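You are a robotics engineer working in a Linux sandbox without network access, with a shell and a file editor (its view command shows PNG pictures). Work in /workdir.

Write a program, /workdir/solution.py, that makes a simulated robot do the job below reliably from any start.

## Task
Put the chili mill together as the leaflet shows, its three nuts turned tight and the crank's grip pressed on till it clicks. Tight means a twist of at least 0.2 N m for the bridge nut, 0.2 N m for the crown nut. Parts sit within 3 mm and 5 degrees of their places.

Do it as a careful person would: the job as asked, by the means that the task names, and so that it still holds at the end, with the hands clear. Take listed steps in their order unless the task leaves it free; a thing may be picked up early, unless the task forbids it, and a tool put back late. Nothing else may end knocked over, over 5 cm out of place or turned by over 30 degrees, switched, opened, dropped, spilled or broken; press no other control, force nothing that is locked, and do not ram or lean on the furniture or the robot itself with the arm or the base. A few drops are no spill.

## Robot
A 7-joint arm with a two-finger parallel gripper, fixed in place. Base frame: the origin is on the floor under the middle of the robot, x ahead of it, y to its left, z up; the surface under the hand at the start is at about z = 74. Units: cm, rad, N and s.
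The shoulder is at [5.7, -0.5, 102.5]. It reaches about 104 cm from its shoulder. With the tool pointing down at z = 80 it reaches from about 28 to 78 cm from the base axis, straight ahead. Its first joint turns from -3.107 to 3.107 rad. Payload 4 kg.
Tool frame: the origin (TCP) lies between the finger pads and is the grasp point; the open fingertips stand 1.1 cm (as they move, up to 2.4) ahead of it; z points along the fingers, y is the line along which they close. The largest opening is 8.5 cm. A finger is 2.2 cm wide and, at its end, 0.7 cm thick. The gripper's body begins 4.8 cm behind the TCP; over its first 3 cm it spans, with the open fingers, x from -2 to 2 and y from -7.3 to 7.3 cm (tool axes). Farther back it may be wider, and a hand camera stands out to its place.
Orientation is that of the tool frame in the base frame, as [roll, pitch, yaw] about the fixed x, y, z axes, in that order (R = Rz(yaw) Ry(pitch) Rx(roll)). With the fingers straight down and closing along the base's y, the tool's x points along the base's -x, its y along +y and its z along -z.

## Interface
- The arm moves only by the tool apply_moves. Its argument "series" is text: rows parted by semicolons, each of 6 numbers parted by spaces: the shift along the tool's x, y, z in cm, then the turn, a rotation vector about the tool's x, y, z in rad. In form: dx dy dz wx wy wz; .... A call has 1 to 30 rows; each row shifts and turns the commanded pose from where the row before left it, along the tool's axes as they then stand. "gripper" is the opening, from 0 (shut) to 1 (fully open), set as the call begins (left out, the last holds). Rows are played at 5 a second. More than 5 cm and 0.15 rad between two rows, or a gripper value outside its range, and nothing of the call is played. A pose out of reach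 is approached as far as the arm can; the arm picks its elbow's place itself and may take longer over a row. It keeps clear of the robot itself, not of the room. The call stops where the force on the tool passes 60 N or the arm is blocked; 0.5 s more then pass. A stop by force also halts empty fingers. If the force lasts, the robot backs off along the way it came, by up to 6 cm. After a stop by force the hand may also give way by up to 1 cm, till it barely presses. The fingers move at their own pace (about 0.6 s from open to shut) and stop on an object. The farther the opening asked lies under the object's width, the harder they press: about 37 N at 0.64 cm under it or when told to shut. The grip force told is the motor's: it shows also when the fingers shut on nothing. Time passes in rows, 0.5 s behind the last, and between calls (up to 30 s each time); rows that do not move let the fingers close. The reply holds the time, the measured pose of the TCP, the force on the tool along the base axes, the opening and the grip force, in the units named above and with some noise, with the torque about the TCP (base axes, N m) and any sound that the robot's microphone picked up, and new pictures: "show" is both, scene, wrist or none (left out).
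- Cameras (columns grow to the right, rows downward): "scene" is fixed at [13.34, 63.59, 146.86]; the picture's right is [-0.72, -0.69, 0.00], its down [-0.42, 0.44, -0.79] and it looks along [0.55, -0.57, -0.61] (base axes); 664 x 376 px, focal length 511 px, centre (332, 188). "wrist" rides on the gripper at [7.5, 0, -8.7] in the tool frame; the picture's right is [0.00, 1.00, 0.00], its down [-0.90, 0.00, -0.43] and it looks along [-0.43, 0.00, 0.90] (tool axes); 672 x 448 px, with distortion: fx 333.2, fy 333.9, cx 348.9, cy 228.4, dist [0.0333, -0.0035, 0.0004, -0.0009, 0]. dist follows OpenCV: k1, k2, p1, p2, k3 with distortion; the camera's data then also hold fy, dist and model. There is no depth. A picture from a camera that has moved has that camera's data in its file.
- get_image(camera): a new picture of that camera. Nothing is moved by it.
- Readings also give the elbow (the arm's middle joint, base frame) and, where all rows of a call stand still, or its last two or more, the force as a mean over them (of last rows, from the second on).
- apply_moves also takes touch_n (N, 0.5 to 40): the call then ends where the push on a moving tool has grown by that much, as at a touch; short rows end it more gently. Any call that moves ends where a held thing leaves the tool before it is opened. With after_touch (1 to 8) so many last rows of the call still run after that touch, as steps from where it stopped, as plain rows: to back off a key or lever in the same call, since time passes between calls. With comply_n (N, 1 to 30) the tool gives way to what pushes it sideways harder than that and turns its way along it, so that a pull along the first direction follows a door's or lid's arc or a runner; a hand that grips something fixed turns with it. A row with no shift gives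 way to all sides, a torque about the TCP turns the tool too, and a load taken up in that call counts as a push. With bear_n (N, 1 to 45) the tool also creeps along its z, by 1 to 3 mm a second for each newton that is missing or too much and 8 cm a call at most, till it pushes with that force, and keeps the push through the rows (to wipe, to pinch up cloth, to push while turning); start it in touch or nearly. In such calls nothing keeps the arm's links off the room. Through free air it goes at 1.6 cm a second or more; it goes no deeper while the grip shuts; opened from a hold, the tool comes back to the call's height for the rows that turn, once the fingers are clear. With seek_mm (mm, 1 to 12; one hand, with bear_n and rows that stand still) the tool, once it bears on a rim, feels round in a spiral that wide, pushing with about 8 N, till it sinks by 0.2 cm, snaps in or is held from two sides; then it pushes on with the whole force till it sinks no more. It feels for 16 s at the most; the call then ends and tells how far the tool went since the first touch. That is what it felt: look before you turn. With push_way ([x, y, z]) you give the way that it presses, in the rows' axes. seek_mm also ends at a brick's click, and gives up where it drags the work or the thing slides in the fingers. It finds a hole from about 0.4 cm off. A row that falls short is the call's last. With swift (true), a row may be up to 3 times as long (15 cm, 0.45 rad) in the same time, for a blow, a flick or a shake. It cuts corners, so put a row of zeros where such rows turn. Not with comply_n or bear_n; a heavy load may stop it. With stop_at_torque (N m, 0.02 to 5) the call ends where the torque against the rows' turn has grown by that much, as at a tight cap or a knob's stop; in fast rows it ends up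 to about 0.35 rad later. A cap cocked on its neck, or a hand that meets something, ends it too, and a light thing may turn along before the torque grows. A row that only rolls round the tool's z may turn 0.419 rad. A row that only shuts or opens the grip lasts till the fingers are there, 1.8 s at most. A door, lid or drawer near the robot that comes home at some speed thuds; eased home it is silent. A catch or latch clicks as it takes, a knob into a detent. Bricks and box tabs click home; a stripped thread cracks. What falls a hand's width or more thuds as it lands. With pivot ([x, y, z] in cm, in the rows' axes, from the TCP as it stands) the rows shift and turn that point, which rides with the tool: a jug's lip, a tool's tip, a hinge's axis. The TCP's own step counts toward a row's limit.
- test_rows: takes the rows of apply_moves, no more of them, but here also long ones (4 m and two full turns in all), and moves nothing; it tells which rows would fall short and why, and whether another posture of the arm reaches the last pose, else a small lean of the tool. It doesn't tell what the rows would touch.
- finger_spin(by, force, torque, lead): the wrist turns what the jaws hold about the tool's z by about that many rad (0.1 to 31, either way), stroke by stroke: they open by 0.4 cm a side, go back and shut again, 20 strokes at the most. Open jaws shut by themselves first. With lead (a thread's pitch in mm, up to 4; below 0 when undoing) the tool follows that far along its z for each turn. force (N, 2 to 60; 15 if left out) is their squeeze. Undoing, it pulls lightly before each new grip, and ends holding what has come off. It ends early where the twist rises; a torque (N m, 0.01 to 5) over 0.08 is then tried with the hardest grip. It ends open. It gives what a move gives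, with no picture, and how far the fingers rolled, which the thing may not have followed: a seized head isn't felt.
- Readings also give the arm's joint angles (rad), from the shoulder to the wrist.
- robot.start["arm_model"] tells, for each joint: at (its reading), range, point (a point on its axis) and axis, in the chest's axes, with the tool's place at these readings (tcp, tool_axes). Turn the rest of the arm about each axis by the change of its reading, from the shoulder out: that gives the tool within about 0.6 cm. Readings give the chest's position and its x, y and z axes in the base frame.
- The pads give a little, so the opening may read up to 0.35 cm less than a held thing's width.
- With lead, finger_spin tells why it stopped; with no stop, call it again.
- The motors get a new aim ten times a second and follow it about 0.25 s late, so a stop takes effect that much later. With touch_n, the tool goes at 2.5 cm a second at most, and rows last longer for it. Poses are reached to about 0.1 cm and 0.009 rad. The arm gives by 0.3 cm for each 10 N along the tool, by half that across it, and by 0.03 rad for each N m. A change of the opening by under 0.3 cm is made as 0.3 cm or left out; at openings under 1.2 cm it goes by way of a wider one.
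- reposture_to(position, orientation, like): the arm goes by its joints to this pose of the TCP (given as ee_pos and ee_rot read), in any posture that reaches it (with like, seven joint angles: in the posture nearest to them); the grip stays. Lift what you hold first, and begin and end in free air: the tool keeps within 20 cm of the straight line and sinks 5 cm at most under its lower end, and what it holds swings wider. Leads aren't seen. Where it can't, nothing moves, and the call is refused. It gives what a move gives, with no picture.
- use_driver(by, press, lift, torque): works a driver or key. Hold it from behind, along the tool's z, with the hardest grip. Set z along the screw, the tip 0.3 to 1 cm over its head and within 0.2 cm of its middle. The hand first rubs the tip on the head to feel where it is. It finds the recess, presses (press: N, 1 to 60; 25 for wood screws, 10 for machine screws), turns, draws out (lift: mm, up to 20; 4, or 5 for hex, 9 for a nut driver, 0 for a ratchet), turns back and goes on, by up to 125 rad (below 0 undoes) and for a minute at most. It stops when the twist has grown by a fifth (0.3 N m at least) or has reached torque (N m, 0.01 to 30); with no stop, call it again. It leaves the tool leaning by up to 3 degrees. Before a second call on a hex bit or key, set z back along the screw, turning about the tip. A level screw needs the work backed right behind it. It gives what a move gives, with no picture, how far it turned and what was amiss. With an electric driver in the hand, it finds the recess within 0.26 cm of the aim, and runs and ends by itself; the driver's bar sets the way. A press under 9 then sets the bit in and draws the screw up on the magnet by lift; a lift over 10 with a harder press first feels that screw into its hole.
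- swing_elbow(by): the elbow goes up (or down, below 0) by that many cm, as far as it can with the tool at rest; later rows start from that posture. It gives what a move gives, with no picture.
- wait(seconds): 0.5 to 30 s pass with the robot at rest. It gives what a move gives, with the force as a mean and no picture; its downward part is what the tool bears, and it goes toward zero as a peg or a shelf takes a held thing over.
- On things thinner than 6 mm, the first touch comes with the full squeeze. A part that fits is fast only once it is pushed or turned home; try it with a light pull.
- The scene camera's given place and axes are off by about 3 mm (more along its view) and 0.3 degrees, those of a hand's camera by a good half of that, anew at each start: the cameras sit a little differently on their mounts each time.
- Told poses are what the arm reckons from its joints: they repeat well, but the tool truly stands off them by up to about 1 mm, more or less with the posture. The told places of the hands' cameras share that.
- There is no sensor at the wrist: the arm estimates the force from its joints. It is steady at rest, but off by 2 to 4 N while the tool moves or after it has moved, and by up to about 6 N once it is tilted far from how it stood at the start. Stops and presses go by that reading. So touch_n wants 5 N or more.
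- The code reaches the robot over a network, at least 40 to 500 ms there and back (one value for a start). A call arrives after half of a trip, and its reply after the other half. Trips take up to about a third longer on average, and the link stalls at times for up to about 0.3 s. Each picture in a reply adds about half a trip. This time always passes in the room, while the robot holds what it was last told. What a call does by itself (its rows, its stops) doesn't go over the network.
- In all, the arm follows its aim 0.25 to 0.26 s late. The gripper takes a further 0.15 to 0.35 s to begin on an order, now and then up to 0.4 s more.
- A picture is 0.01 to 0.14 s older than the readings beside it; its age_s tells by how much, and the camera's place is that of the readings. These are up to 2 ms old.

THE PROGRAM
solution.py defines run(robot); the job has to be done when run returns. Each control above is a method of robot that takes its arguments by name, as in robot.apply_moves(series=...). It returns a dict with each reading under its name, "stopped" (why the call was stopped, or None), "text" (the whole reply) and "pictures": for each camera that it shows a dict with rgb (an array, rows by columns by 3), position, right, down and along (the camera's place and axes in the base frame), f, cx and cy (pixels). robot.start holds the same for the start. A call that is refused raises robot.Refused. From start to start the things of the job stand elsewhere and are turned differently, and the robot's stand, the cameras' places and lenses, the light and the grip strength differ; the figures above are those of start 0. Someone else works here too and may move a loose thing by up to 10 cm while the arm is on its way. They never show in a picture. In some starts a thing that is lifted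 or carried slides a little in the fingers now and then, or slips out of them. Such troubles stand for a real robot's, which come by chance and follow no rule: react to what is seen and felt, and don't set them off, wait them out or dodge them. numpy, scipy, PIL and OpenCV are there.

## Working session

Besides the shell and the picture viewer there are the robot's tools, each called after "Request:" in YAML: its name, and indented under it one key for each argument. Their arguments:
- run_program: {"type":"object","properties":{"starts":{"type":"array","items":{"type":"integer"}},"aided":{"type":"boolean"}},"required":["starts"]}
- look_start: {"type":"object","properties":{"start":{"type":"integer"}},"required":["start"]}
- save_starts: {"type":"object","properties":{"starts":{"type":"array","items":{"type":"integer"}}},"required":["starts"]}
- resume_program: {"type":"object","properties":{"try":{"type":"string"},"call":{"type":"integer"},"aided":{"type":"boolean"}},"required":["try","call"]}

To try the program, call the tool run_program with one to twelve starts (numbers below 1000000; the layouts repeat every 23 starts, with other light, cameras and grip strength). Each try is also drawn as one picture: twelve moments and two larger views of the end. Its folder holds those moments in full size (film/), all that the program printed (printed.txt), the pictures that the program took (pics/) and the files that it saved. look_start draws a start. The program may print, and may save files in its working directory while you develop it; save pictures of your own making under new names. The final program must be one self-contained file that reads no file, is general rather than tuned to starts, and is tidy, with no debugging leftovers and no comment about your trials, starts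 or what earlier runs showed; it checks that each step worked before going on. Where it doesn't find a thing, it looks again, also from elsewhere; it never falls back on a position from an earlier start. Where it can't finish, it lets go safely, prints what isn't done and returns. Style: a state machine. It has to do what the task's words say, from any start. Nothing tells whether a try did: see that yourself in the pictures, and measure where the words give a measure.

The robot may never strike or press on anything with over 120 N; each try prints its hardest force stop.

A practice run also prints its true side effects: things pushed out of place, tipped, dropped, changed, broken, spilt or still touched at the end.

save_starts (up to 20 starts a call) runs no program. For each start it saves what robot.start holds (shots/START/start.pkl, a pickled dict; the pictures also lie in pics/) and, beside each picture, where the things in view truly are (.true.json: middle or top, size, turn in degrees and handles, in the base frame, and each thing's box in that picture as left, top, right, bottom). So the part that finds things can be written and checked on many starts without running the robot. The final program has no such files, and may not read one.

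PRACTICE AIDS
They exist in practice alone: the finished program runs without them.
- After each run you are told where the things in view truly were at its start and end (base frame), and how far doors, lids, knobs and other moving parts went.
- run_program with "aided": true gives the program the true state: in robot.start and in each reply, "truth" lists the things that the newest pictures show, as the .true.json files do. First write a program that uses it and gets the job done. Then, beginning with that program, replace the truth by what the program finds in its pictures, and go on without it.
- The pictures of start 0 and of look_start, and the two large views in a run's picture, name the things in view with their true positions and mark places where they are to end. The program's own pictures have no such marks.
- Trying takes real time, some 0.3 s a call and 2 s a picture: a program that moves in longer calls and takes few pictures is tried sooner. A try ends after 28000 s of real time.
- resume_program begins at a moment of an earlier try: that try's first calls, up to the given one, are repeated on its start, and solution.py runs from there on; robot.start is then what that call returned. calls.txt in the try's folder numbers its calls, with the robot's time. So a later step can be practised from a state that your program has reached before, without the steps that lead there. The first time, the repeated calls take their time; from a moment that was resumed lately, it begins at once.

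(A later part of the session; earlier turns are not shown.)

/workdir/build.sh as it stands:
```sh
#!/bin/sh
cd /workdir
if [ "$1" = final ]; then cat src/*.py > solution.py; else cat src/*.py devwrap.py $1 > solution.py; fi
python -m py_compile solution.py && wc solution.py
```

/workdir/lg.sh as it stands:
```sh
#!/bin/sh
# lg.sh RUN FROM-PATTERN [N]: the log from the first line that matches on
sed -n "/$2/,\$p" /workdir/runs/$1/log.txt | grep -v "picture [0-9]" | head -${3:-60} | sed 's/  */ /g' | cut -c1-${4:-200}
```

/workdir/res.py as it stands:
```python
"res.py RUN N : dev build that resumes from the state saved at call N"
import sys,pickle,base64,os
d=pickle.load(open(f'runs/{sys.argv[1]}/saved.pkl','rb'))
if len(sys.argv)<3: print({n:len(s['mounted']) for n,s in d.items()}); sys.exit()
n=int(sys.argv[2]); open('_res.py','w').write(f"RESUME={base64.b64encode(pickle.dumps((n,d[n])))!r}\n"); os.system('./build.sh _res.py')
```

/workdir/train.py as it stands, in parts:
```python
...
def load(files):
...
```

Request:
resume_program:
  try: "013_start9"
  call: 102
  aided: true

```text
start 9: the program ran to its end; ended at 1129 s after 192 calls; force stops 0; side effects: none; picture: runs/014_start9/film.png
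truly, at the start (base frame, cm): mill case middle [62.2, -0.8, 84.3], turned -90.0 degrees; spice till middle [51.6, 29.6, 76.7], turned 156.0 degrees; cone burr middle [60.8, 10.9, 76.8], turned -126.0 degrees; ring burr middle [72.7, 12.8, 76.2], turned 8.0 degrees; spacer sleeve middle [43.2, 6.3, 75.7], turned 119.0 degrees; mill hopper middle [66.5, 27.4, 78.1], turned 71.0 degrees; mill bridge middle [71.7, -21.3, 76.6], turned -90.0 degrees; thrust washer middle [55.7, -26.8, 76.2], turned -90.0 degrees; setting collar middle [54.9, -33.3, 74.5], turned -104.0 degrees; mill crank middle [63.1, -24.6, 76.8], turned -159.0 degrees; bridge nut middle [47.2, 12.0, 75.9], turned 108.0 degrees; bridge nut middle [47.8, -5.7, 75.9], turned 71.0 degrees; crown nut middle [41.1, -5.2, 75.1], turned -121.0 degrees; crank grip middle [43.4, -35.0, 75.4], turned 50.0 degrees
truly, at the end (base frame, cm): mill case middle [62.4, -0.9, 84.3], turned -89.0 degrees; spice till middle [63.3, -1.0, 78.2], turned -90.0 degrees; cone burr middle [65.0, -0.8, 83.3], turned -47.0 degrees; ring burr middle [65.0, -0.8, 82.7], turned 177.0 degrees; spacer sleeve middle [64.9, -0.9, 86.6], turned -151.0 degrees; mill hopper middle [64.9, -0.9, 85.3], turned 135.0 degrees; mill bridge middle [64.9, -0.8, 88.9], turned 90.0 degrees; setting collar middle [65.0, -0.8, 90.3], turned -29.0 degrees; mill crank middle [67.2, -4.1, 92.6], turned -55.0 degrees; bridge nut middle [64.9, 4.8, 90.0], turned 84.0 degrees; bridge nut middle [65.0, -6.6, 90.0], turned 128.0 degrees; crown nut middle [64.9, -0.9, 93.5], turned 95.0 degrees; crank grip middle [69.5, -7.4, 94.4], turned -104.0 degrees; mill board middle [60.2, -0.8, 75.2], turned -90.0 degrees; leaflet middle [88.6, 29.7, 87.3],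 turned -89.0 degrees
```

```bash
cd /workdir; R=$(ls runs | tail -1); echo $R; ./lg.sh $R "== take hopper" 400 420| grep -v "estimate\|gripper=1.0\|== \(choose\|locate\|back\|carry\|align\|insert\)\|rows ->\|touch_n=10\|SAVED" | head -70
```

```text
014_start9
== take hopper
 #107 t261 18 rows gripper=0.29 -> [62.02 30.43 85.22] F[ 0.8 -1. 1.9] w2.52 
 confirm: [ 0.01 -0.01 0. ] err [0.04 0.09 0.02] tilt 0/0 (0.1s)
 #110 t265 3 rows gripper=0.0 -> [63.73 31.11 82.12] F[-1.2 -1.2 3.2] w0.56 
 in_hand: moved [-0.15 0.01 -0. ] turned [ 0. -0. 0.] share 0.27 err [ 0.06 0.11 -0.22] tilt 0/2 (0.0s)
 in_hand: moved [ 0. 0.01 -0. ] turned [ 0.01 -0.01 0. ] share 0.25 err [ 0.13 0.22 -0.14] tilt 0/2 (0.0s)
 mill_again: share 0.38113896185298435 case [64.93 -0.79 75.1 ] -89.76 (0.1s)
 #116 t277 14 rows touch_n=6.0 -> [60.37 -1.63 99.52] F[ 1.2 -1.8 0.5] w0.56 
 #117 t282 25 rows touch_n=6.0 -> [60.45 -1.54 89.87] F[-0.1 0.1 0.9] w0.56 
 #118 t284 8 rows touch_n=6.0 -> [60.35 -1.74 89.3 ] F[-0.1 -0.3 5.8] w0.56 
== release hopper left -0.07
 #119 t286 3 rows gripper=0.15 -> [60.35 -1.75 89.3 ] F[ 0.3 -1. 2.2] w1.29 
 transfer: bridge pitch 8 cost 0.2+0.2 open 4.2 (0.6s)
== take bridge
 #126 t299 7 rows gripper=0.49 -> [ 72.09 -20.42 82.05] F[ 0.1 -0.3 1.7] w4.23 
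 confirm: [0.01 0.03 0. ] err [0.08 0.13 0.04] tilt 3/0 (0.1s)
 #129 t304 3 rows gripper=0.16 -> [ 71.85 -20.93 78.38] F[ 0.9 -0.1 1.7] w2.21 
 in_hand: moved [ 0.03 0.01 -0. ] turned [ 0.01 -0. -0.03] share 0.50 err [-0.01 0.12 -0.11] tilt 3/1 (0.0s)
 in_hand: moved [-0.08 -0. -0. ] turned [ 0. -0.01 -0. ] share 0.41 err [-0.02 0.07 -0.08] tilt 0/2 (0.0s)
 mill_again: share 0.4649546932671783 case [64.94 -0.83 75.1 ] -89.44 (0.2s)
 #136 t319 14 rows touch_n=6.0 -> [64.87 -1.02 94.89] F[ 0.6 -0.6 0.6] w2.21 
 #137 t320 9 rows touch_n=6.0 -> [64.87 -1.02 94.47] F[-1. -2.2 3.5] w2.21 stopped in row 4: TOUCH
== release bridge left 3.68
 #138 t322 3 rows gripper=0.35 -> [64.88 -1.01 94.48] F[-0.3 -2.8 1.7] w2.97 
 transfer: first nut pitch 0 cost 0.0+0.0 open 4.7 (0.1s)
== take first nut
 #145 t336 15 rows gripper=0.55 -> [47.3 12.14 81.4 ] F[-0.4 -1.4 2.4] w4.73 
 confirm: [-0.02 -0.03 0. ] err [0.02 0.05 0.12] tilt 1/0 (0.1s)
 #148 t341 3 rows gripper=0.22 -> [47.26 12.04 77.85] F[ 0. -0.4 2.9] w2.55 
 in_hand: moved [-0.02 -0. -0. ] turned [-0. -0. 0.] share 0.60 err [-0.06 -0.01 0.02] tilt 1/0 (0.0s)
 in_hand: moved [-0. 0. -0.] turned [-0. -0. 0.] share 0.57 err [-0.01 0.11 0.03] tilt 0/2 (0.0s)
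 mill_again: share 0.4526877647397106 case [64.94 -0.78 75.1 ] -89.66 (0.2s)
 #154 t350 15 rows touch_n=6.0 -> [64.85 4.92 92.71] F[-1.5 -0.9 0.4] w2.55 
 #155 t351 1 rows touch_n=6.0 -> [64.86 4.85 92.56] F[-2.5 -0.8 3.7] w2.55 
 #156 t353 10 rows touch_n=6.0 -> [64.85 4.85 92.56] F[-1.2 -0.5 2.3] w2.55 stopped in row 6: TOUCH
== screw first nut left 0.64
 #157 t417 finger_spin by=20 force=15 torque=0.3 lead=2.0 -> [64.85 4.95 92.39] F[-0.1 -0.4 0.8] w3.89 fingers rolled: 16.581 | strokes: 6
 #159 t489 finger_spin by=20 force=15 torque=0.3 lead=2.0 -> [64.88 4.92 92.18] F[ 0.3 -1.2 1.7] w3.89 fingers rolled: 15.708 | strokes: 6
 #161 t530 finger_spin by=20 force=15 torque=0.3 lead=2.0 -> [64.89 4.91 92.17] F[-1.5 -0.7 0.8] w3.89 fingers rolled: 5.55 | strokes: 4 | stopped: the twist at the wrist rose to the torque asked for
== release first nut left 0.27
 #163 t531 3 rows gripper=0.41 -> [64.89 4.91 92.16] F[-1.5 -0.7 0.9] w3.47 
 transfer: second nut pitch 0 cost 0.0+0.0 open 4.7 (0.0s)
== take second nut
 #170 t545 3 rows gripper=0.55 -> [47.93 -5.66 81.34] F[ 0.9 -0.9 1.7] w4.65 
 confirm: [-0.01 -0.02 0. ] err [0.05 0.07 0.06] tilt 0/0 (0.1s)
 #173 t550 3 rows gripper=0.22 -> [47.75 -5.68 77.85] F[-0.4 -0.6 3.9] w2.60 
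 in_hand: moved [ 0.05 0. -0. ] turned [ 0. -0.01 0. ] share 0.50 err [0.03 0.04 0.07] tilt 1/1 (0.0s)
 in_hand: moved [-0.01 -0. -0. ] turned [ 0. -0. 0.] share 0.52 err [0.06 0.05 0.05] tilt 0/1 (0.0s)
 mill_again: share 0.4160299496882265 case [64.98 -0.79 75.11] -89.46 (0.2s)
 #179 t560 15 rows touch_n=6.0 -> [65.02 -6.54 92.68] F[-0.3 -1.5 1.5] w2.60 
 #180 t561 1 rows touch_n=6.0 -> [64.99 -6.56 92.56] F[ 2.9 -1.8 2.9] w2.60 
 #181 t562 10 rows touch_n=6.0 -> [64.99 -6.56 92.56] F[ 1.4 -0.8 1.9] w2.60 stopped in row 5: TOUCH
== screw second nut left 0.62
 #182 t627 finger_spin by=20 force=15 torque=0.3 lead=2.0 -> [64.98 -6.51 92.3 ] F[-0.6 0.7 2.1] w3.89 fingers rolled: 17.628 | strokes: 6
 #184 t700 finger_spin by=20 force=15 torque=0.3 lead=2.0 -> [65. -6.48 92.02] F[ 0.2 -0.1 1.8] w3.89 fingers rolled: 15.708 | strokes: 6
 #186 t737 finger_spin by=20 force=15 torque=0.3 lead=2.0 -> [64.96 -6.48 91.94] F[ 0.4 -0.8 1.1] w3.89 fingers rolled: 4.259 | strokes: 4 | stopped: the twist at the wrist rose to the torque asked for
== release second nut left 0.00
 #188 t739 3 rows gripper=0.41 -> [64.96 -6.48 91.94] F[ 0.4 -0.7 1. ] w3.47 
 transfer: washer pitch 0 cost 0.9+0.0 open 4.2 (0.2s)
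== take washer
 #195 t751 8 rows gripper=0.49 -> [ 55.84 -26.72 81.94] F[-0.1 0.5 -0.5] w4.20 
 confirm: [0.02 0.02 0. ] err [0.09 0.1 0.13] tilt 0/0 (0.1s)
 #198 t756 3 rows gripper=0.16 -> [ 55.79 -26.77 78.39] F[-0.7 -0.3 2.5] w2.21 
 in_hand: moved [ 0.01 -0. -0. ] turned [ 0. -0.01 0. ] share 0.62 err [0.02 0.05 0.07] tilt 0/1 (0.0s)
 in_hand: moved [0. 0. 0.] turned [-0. -0. -0.] share 0.60 err [0. 0.14 0.08] tilt 0/1 (0.0s)
 mill_again: share 0.43128384450785073 case [64.97 -0.8 75.11] -89.29 (0.2s)
 #204 t765 15 rows touch_n=6.0 -> [64.89 -0.73 94.79] F[-1.1 0.4 2.3] w2.21 
 #205 t767 6 rows touch_n=6.0 -> [64.91 -0.75 92.75] F[-1. 0.9 2.4] w2.21 
 #206 t770 9 rows touch_n=6.0 -> [64.86 -0.77 91.91] F[ 0.6 -0.7 1.9] w2.21 
== release washer left 0.30
```

```bash
cd /workdir
./lg.sh 014_start9 "== take collar" 400 420| grep -v "estimate\|gripper=\|== \(choose\|locate\|back\|carry\|align\|insert\|take\)\|rows ->\|touch_n=10\|SAVED\|confirm\|mill_ag" | head -50; ls -l --time-style=full-iso runs/014_start9 | cut -c30- | grep "log.txt\|solution"; cat runs/014_start9/printed.txt | head
```

```text
 in_hand: moved [-0.02 0. -0. ] turned [-0. -0. -0.] share 0.46 err [0.1 0.11 0. ] tilt 2/0 (0.0s)
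 in_hand: moved [-0.02 0. -0. ] turned [ 0. -0.01 -0. ] share 0.43 err [-0.03 0.15 0.04] tilt 1/3 (0.0s)
 #223 t799 14 rows touch_n=6.0 -> [64.96 -0.73 95.79] F[-0.6 -0.2 2.2] w3.81 stopped in row 10: TOUCH
 #224 t803 10 rows bear_n=8 seek_mm=4 push_way=[ 0. -0. 1.] -> [64.91 -0.74 92.21] F[ 0. -0.2 2.3] w3.75 the tool went since the first touch: [-0.03, -0.03, -2.45] | stopped in row 10: it sank and bears again, or is held from two sides
== release collar left -0.02
 transfer: crank pitch 0 cost 0.2+0.5 open 3.4 (1.3s)
 in_hand: moved [ 0. -0.02 -0. ] turned [-0.01 -0.01 0.03] share 0.48 err [ 0.02 0.13 -0.01] tilt 17/17 (0.0s)
 in_hand: moved [ 0. 0.01 -0. ] turned [ 0. -0.01 0.01] share 0.41 err [ 0.03 0.05 -0.02] tilt 0/1 (0.0s)
 #241 t839 15 rows touch_n=6.0 -> [66.71 -2.85 96.25] F[-0.3 0.5 -0.4] w1.40 
 #242 t840 4 rows touch_n=6.0 -> [66.7 -2.76 94.89] F[-1.9 -1.3 0.1] w1.40 
 #243 t842 8 rows touch_n=6.0 -> [66.69 -2.8 94.43] F[-3. 0.1 2.8] w1.40 stopped in row 8: TOUCH
== release crank left 0.04
 transfer: crown pitch 0 cost 0.0+0.1 open 4.6 (0.1s)
 in_hand: moved [ 0.07 -0. 0. ] turned [0. 0. 0.] share 0.52 err [ 0.02 0.06 -0.05] tilt 3/1 (0.0s)
 in_hand: moved [-0. -0. -0.] turned [ 0. 0. -0.] share 0.45 err [0.07 0.15 0.03] tilt 0/2 (0.0s)
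 #260 t872 15 rows touch_n=6.0 -> [64.98 -0.65 95.74] F[-0.7 0.3 0.8] w2.55 stopped in row 11: TOUCH
== screw crown left 0.75
 #261 t933 finger_spin by=20 force=15 torque=0.3 lead=2.0 -> [64.97 -0.78 95.43] F[-0.6 -1.8 -0.5] w3.84 fingers rolled: 13.963 | strokes: 5
 #263 t1005 finger_spin by=20 force=15 torque=0.3 lead=2.0 -> [64.89 -0.76 95.24] F[-0.5 -0.7 0.7] w3.84 fingers rolled: 15.533 | strokes: 6
 #265 t1067 finger_spin by=20 force=15 torque=0.3 lead=2.0 -> [64.92 -0.78 95.11] F[ 0.3 -0.1 0.6] w3.84 fingers rolled: 8.43 | strokes: 6 | stopped: the twist at the wrist rose to the torque asked for
== release crown left 0.13
 transfer: grip pitch 48 cost 0.8+0.5 open 4.8 (0.9s)
 in_hand: moved [ 0.06 -0. 0. ] turned [0. 0. 0.] share 0.62 err [0.17 0.14 0.02] tilt 90/90 (0.0s)
 in_hand: moved [-0.01 -0. 0. ] turned [0. 0.02 0.01] share 0.67 err [0.04 0.1 0.19] tilt 0/1 (0.0s)
 #283 t1102 14 rows touch_n=6.0 -> [69.7 -8.08 98.05] F[-0.8 -0.1 1.4] w2.80 stopped in row 11: TOUCH
 #284 t1110 10 rows bear_n=8 seek_mm=4 push_way=[-0.74 0.01 0.67] -> [69.2 -8.39 96.92] F[ 3.2 -1.1 1.2] w2.80 the tool went since the first touch: [-0.5, -0.31, -1.12] | stopped in row 10: it sank and bears again, or is held from two sides
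== release grip left 1.02
== press_grip grip
 #289 t1122 23 rows touch_n=6.0 -> [70.11 -6.86 98.93] F[-0.6 0.7 3. ] w0.00 stopped in row 23: TOUCH
 #290 t1124 5 rows bear_n=10 -> [70.15 -6.84 98.91] F[-2. -0.1 8.7] w0.00 
 #291 t1126 5 rows bear_n=20 -> [70.1 -6.81 98.8 ] F[-3. 0.3 19.1] w0.00 heard: snap
 #292 t1127 5 rows bear_n=30 -> [70.11 -6.8 98.79] F[-4.9 1.3 29.7] w0.00 
== finish None
cpu 18.572540437
0706 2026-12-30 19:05:43.189362855 +0000 log.txt
4455 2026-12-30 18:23:07.013948887 +0000 solution.py
```

View /workdir/runs/014_start9/film.png

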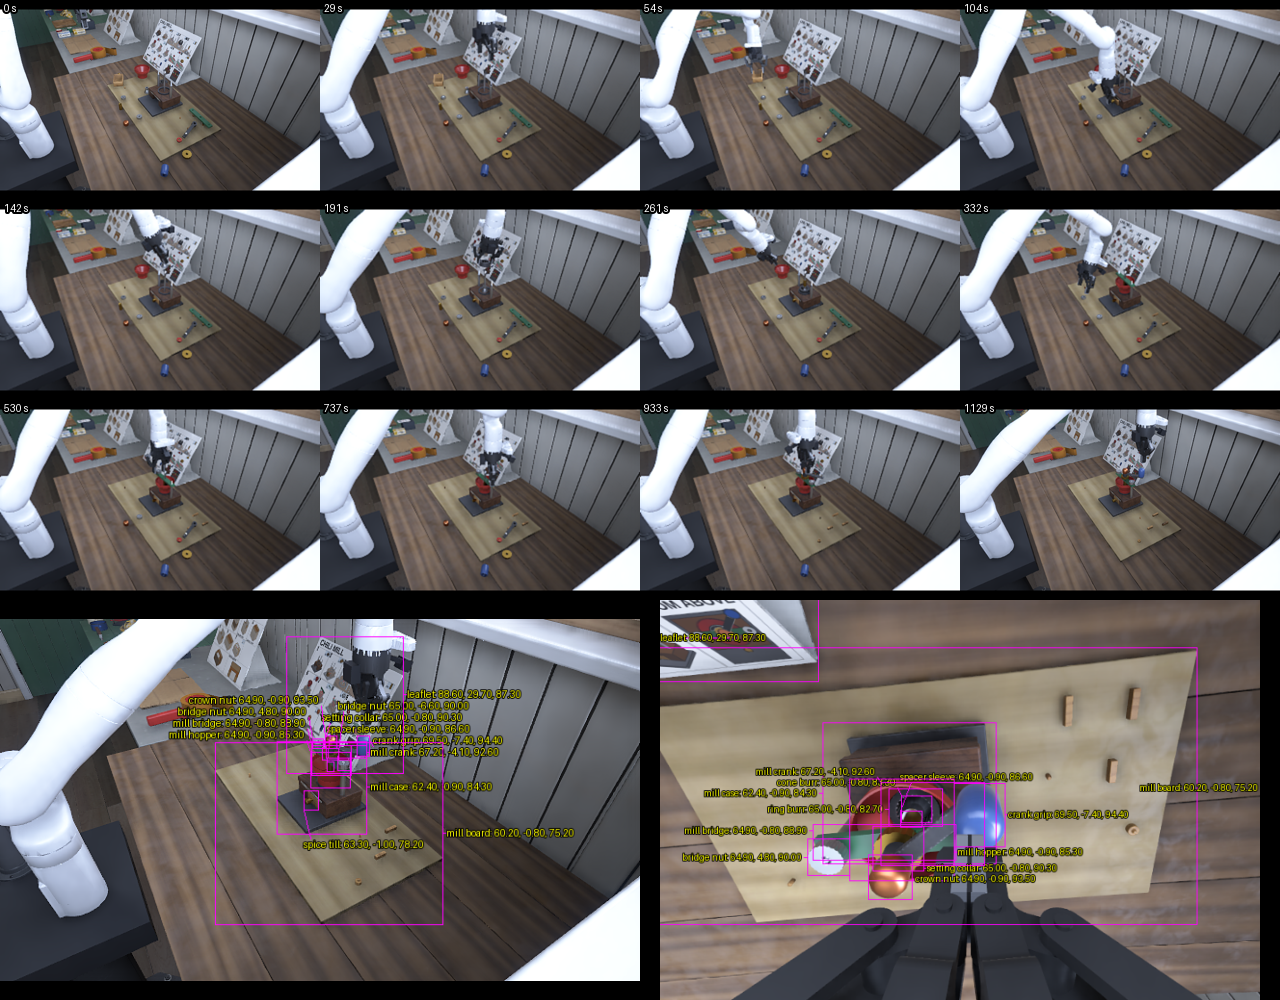

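```bash
cd /workdir; for r in runs/010_start{0,2,3,4,5,12,13} runs/011_start{14,22}; do echo $r $(stat -c %y $r/solution.py | cut -c12-19) $(stat -c %y $r/data.pkl | cut -c12-19) $(tail -1 $r/calls.txt); done; python - <<'E'
import pickle
S=pickle.load(open('runs/014_start9/shots.pkl','rb'))
for s in S:
    t={x['name']:x for x in s['truth']}
    if s['n']>=240 or s['n'] in (139,141,158,160,162,183,185,187):
        print(s['n'],s['tag'],[(k[:10],t[k]['centre'],t[k]['yaw']) for k in ('mill crank','crown nut','crank grip') if k in t and s['n']>=240 and t[k]['centre'][2]>85],[(x['centre'],x['yaw']) for x in s['truth'] if x['name'] in('bridge nut','mill bridge') and x['centre'][2]>85 and s['n']<240])
print(S[-1]['truth'][0])
E
ls -l --time-style=full-iso runs/014_start9/pics/*.png | cut -c42-50,67- | sed -n '1p;20p;25p;26p;27p;28p;29p;$p'
```

```text
runs/010_start0 13:58:55 14:00:07 54 99.7 s get_image
runs/010_start2 13:59:17 14:00:32 56 104.2 s get_image
runs/010_start3 13:59:17 14:00:36 54 113.7 s get_image
runs/010_start4 13:59:06 14:00:23 53 107.2 s get_image
runs/010_start5 13:58:55 14:00:25 57 138.7 s get_image
runs/010_start12 13:59:07 14:00:28 57 117.2 s get_image
runs/010_start13 13:58:56 14:00:13 56 113.0 s get_image
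runs/011_start14 14:02:02 14:03:23 51 120.4 s get_image
runs/011_start22 14:02:12 14:03:28 54 113.5 s get_image
158 screw [] [([64.9, -0.8, 88.9], 91.0), ([64.9, 4.8, 90.4], -134.0)]
160 screw [] [([64.9, -0.8, 88.9], 91.0), ([64.9, 4.8, 90.1], 46.0)]
162 screw [] [([64.9, -0.8, 88.9], 91.0), ([64.9, 4.8, 90.0], 84.0)]
183 screw [] [([64.9, -0.8, 88.9], 91.0), ([64.9, 4.8, 90.0], 84.0), ([65.0, -6.6, 90.4], -149.0)]
185 screw [] [([64.9, -0.8, 88.9], 91.0), ([64.9, 4.8, 90.0], 84.0), ([65.0, -6.6, 90.1], 31.0)]
187 screw [] [([64.9, -0.8, 88.9], 91.0), ([64.9, 4.8, 90.0], 84.0), ([65.0, -6.6, 90.0], 128.0)]
246 back_off [('mill crank', [67.5, -3.9, 92.4], -50.0)] []
248 locate [('mill crank', [67.5, -3.9, 92.4], -50.0)] []
250 locate [('mill crank', [67.5, -3.9, 92.4], -50.0)] []
252 take [('mill crank', [67.5, -3.9, 92.4], -50.0)] []
256 take [('mill crank', [67.5, -3.9, 92.4], -50.0)] []
258 align [('mill crank', [67.5, -3.9, 92.4], -50.0), ('crown nut', [64.8, -0.7, 97.0], 114.0)] []
262 screw [('mill crank', [67.4, -4.0, 92.4], -52.0), ('crown nut', [64.9, -0.9, 94.0], 32.0)] []
264 screw [('mill crank', [67.2, -4.2, 92.4], -55.0), ('crown nut', [64.9, -0.9, 93.6], -138.0)] []
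266 screw [('mill crank', [67.1, -4.1, 92.6], -56.0), ('crown nut', [64.9, -0.9, 93.5], 94.0)] []
269 back_off [('mill crank', [67.1, -4.1, 92.6], -56.0), ('crown nut', [64.9, -0.9, 93.5], 94.0)] []
271 locate [('mill crank', [67.1, -4.1, 92.6], -56.0), ('crown nut', [64.9, -0.9, 93.5], 94.0)] []
273 locate [('mill crank', [67.1, -4.1, 92.6], -56.0), ('crown nut', [64.9, -0.9, 93.5], 94.0)] []
275 take [('mill crank', [67.1, -4.1, 92.6], -56.0), ('crown nut', [64.9, -0.9, 93.5], 94.0)] []
279 take [('mill crank', [67.1, -4.1, 92.6], -56.0), ('crown nut', [64.9, -0.9, 93.5], 94.0)] []
281 align [('mill crank', [67.1, -4.1, 92.6], -56.0), ('crown nut', [64.9, -0.9, 93.5], 94.0), ('crank grip', [70.2, -6.9, 98.8], -105.0)] []
287 back_off [('mill crank', [67.2, -4.1, 92.6], -55.0), ('crown nut', [64.9, -0.9, 93.5], 94.0), ('crank grip', [69.4, -7.4, 94.5], -105.0)] []
294 finish [('mill crank', [67.2, -4.1, 92.6], -55.0), ('crown nut', [64.9, -0.9, 93.5], 95.0), ('crank grip', [69.5, -7.4, 94.4], -104.0)] []
{'name': 'mill case', 'centre': [62.4, -0.9, 84.3], 'size': [15.6, 17.9, 18.3], 'yaw': -89.0, 'tilt': 0, 'foot_top_z': [75.2, 93.5]}
1 00:00:00 runs/014_start9/pics/127_wrist.png
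1 00:00:00 runs/014_start9/pics/193_wrist.png
1 00:00:00 runs/014_start9/pics/205_wrist.png
1 00:00:00 runs/014_start9/pics/209_wrist.png
1 00:00:00 runs/014_start9/pics/211_wrist.png
1 00:00:00 runs/014_start9/pics/219_wrist.png
1 00:00:00 runs/014_start9/pics/222_wrist.png
1 00:00:00 runs/014_start9/pics/339_wrist.png
```

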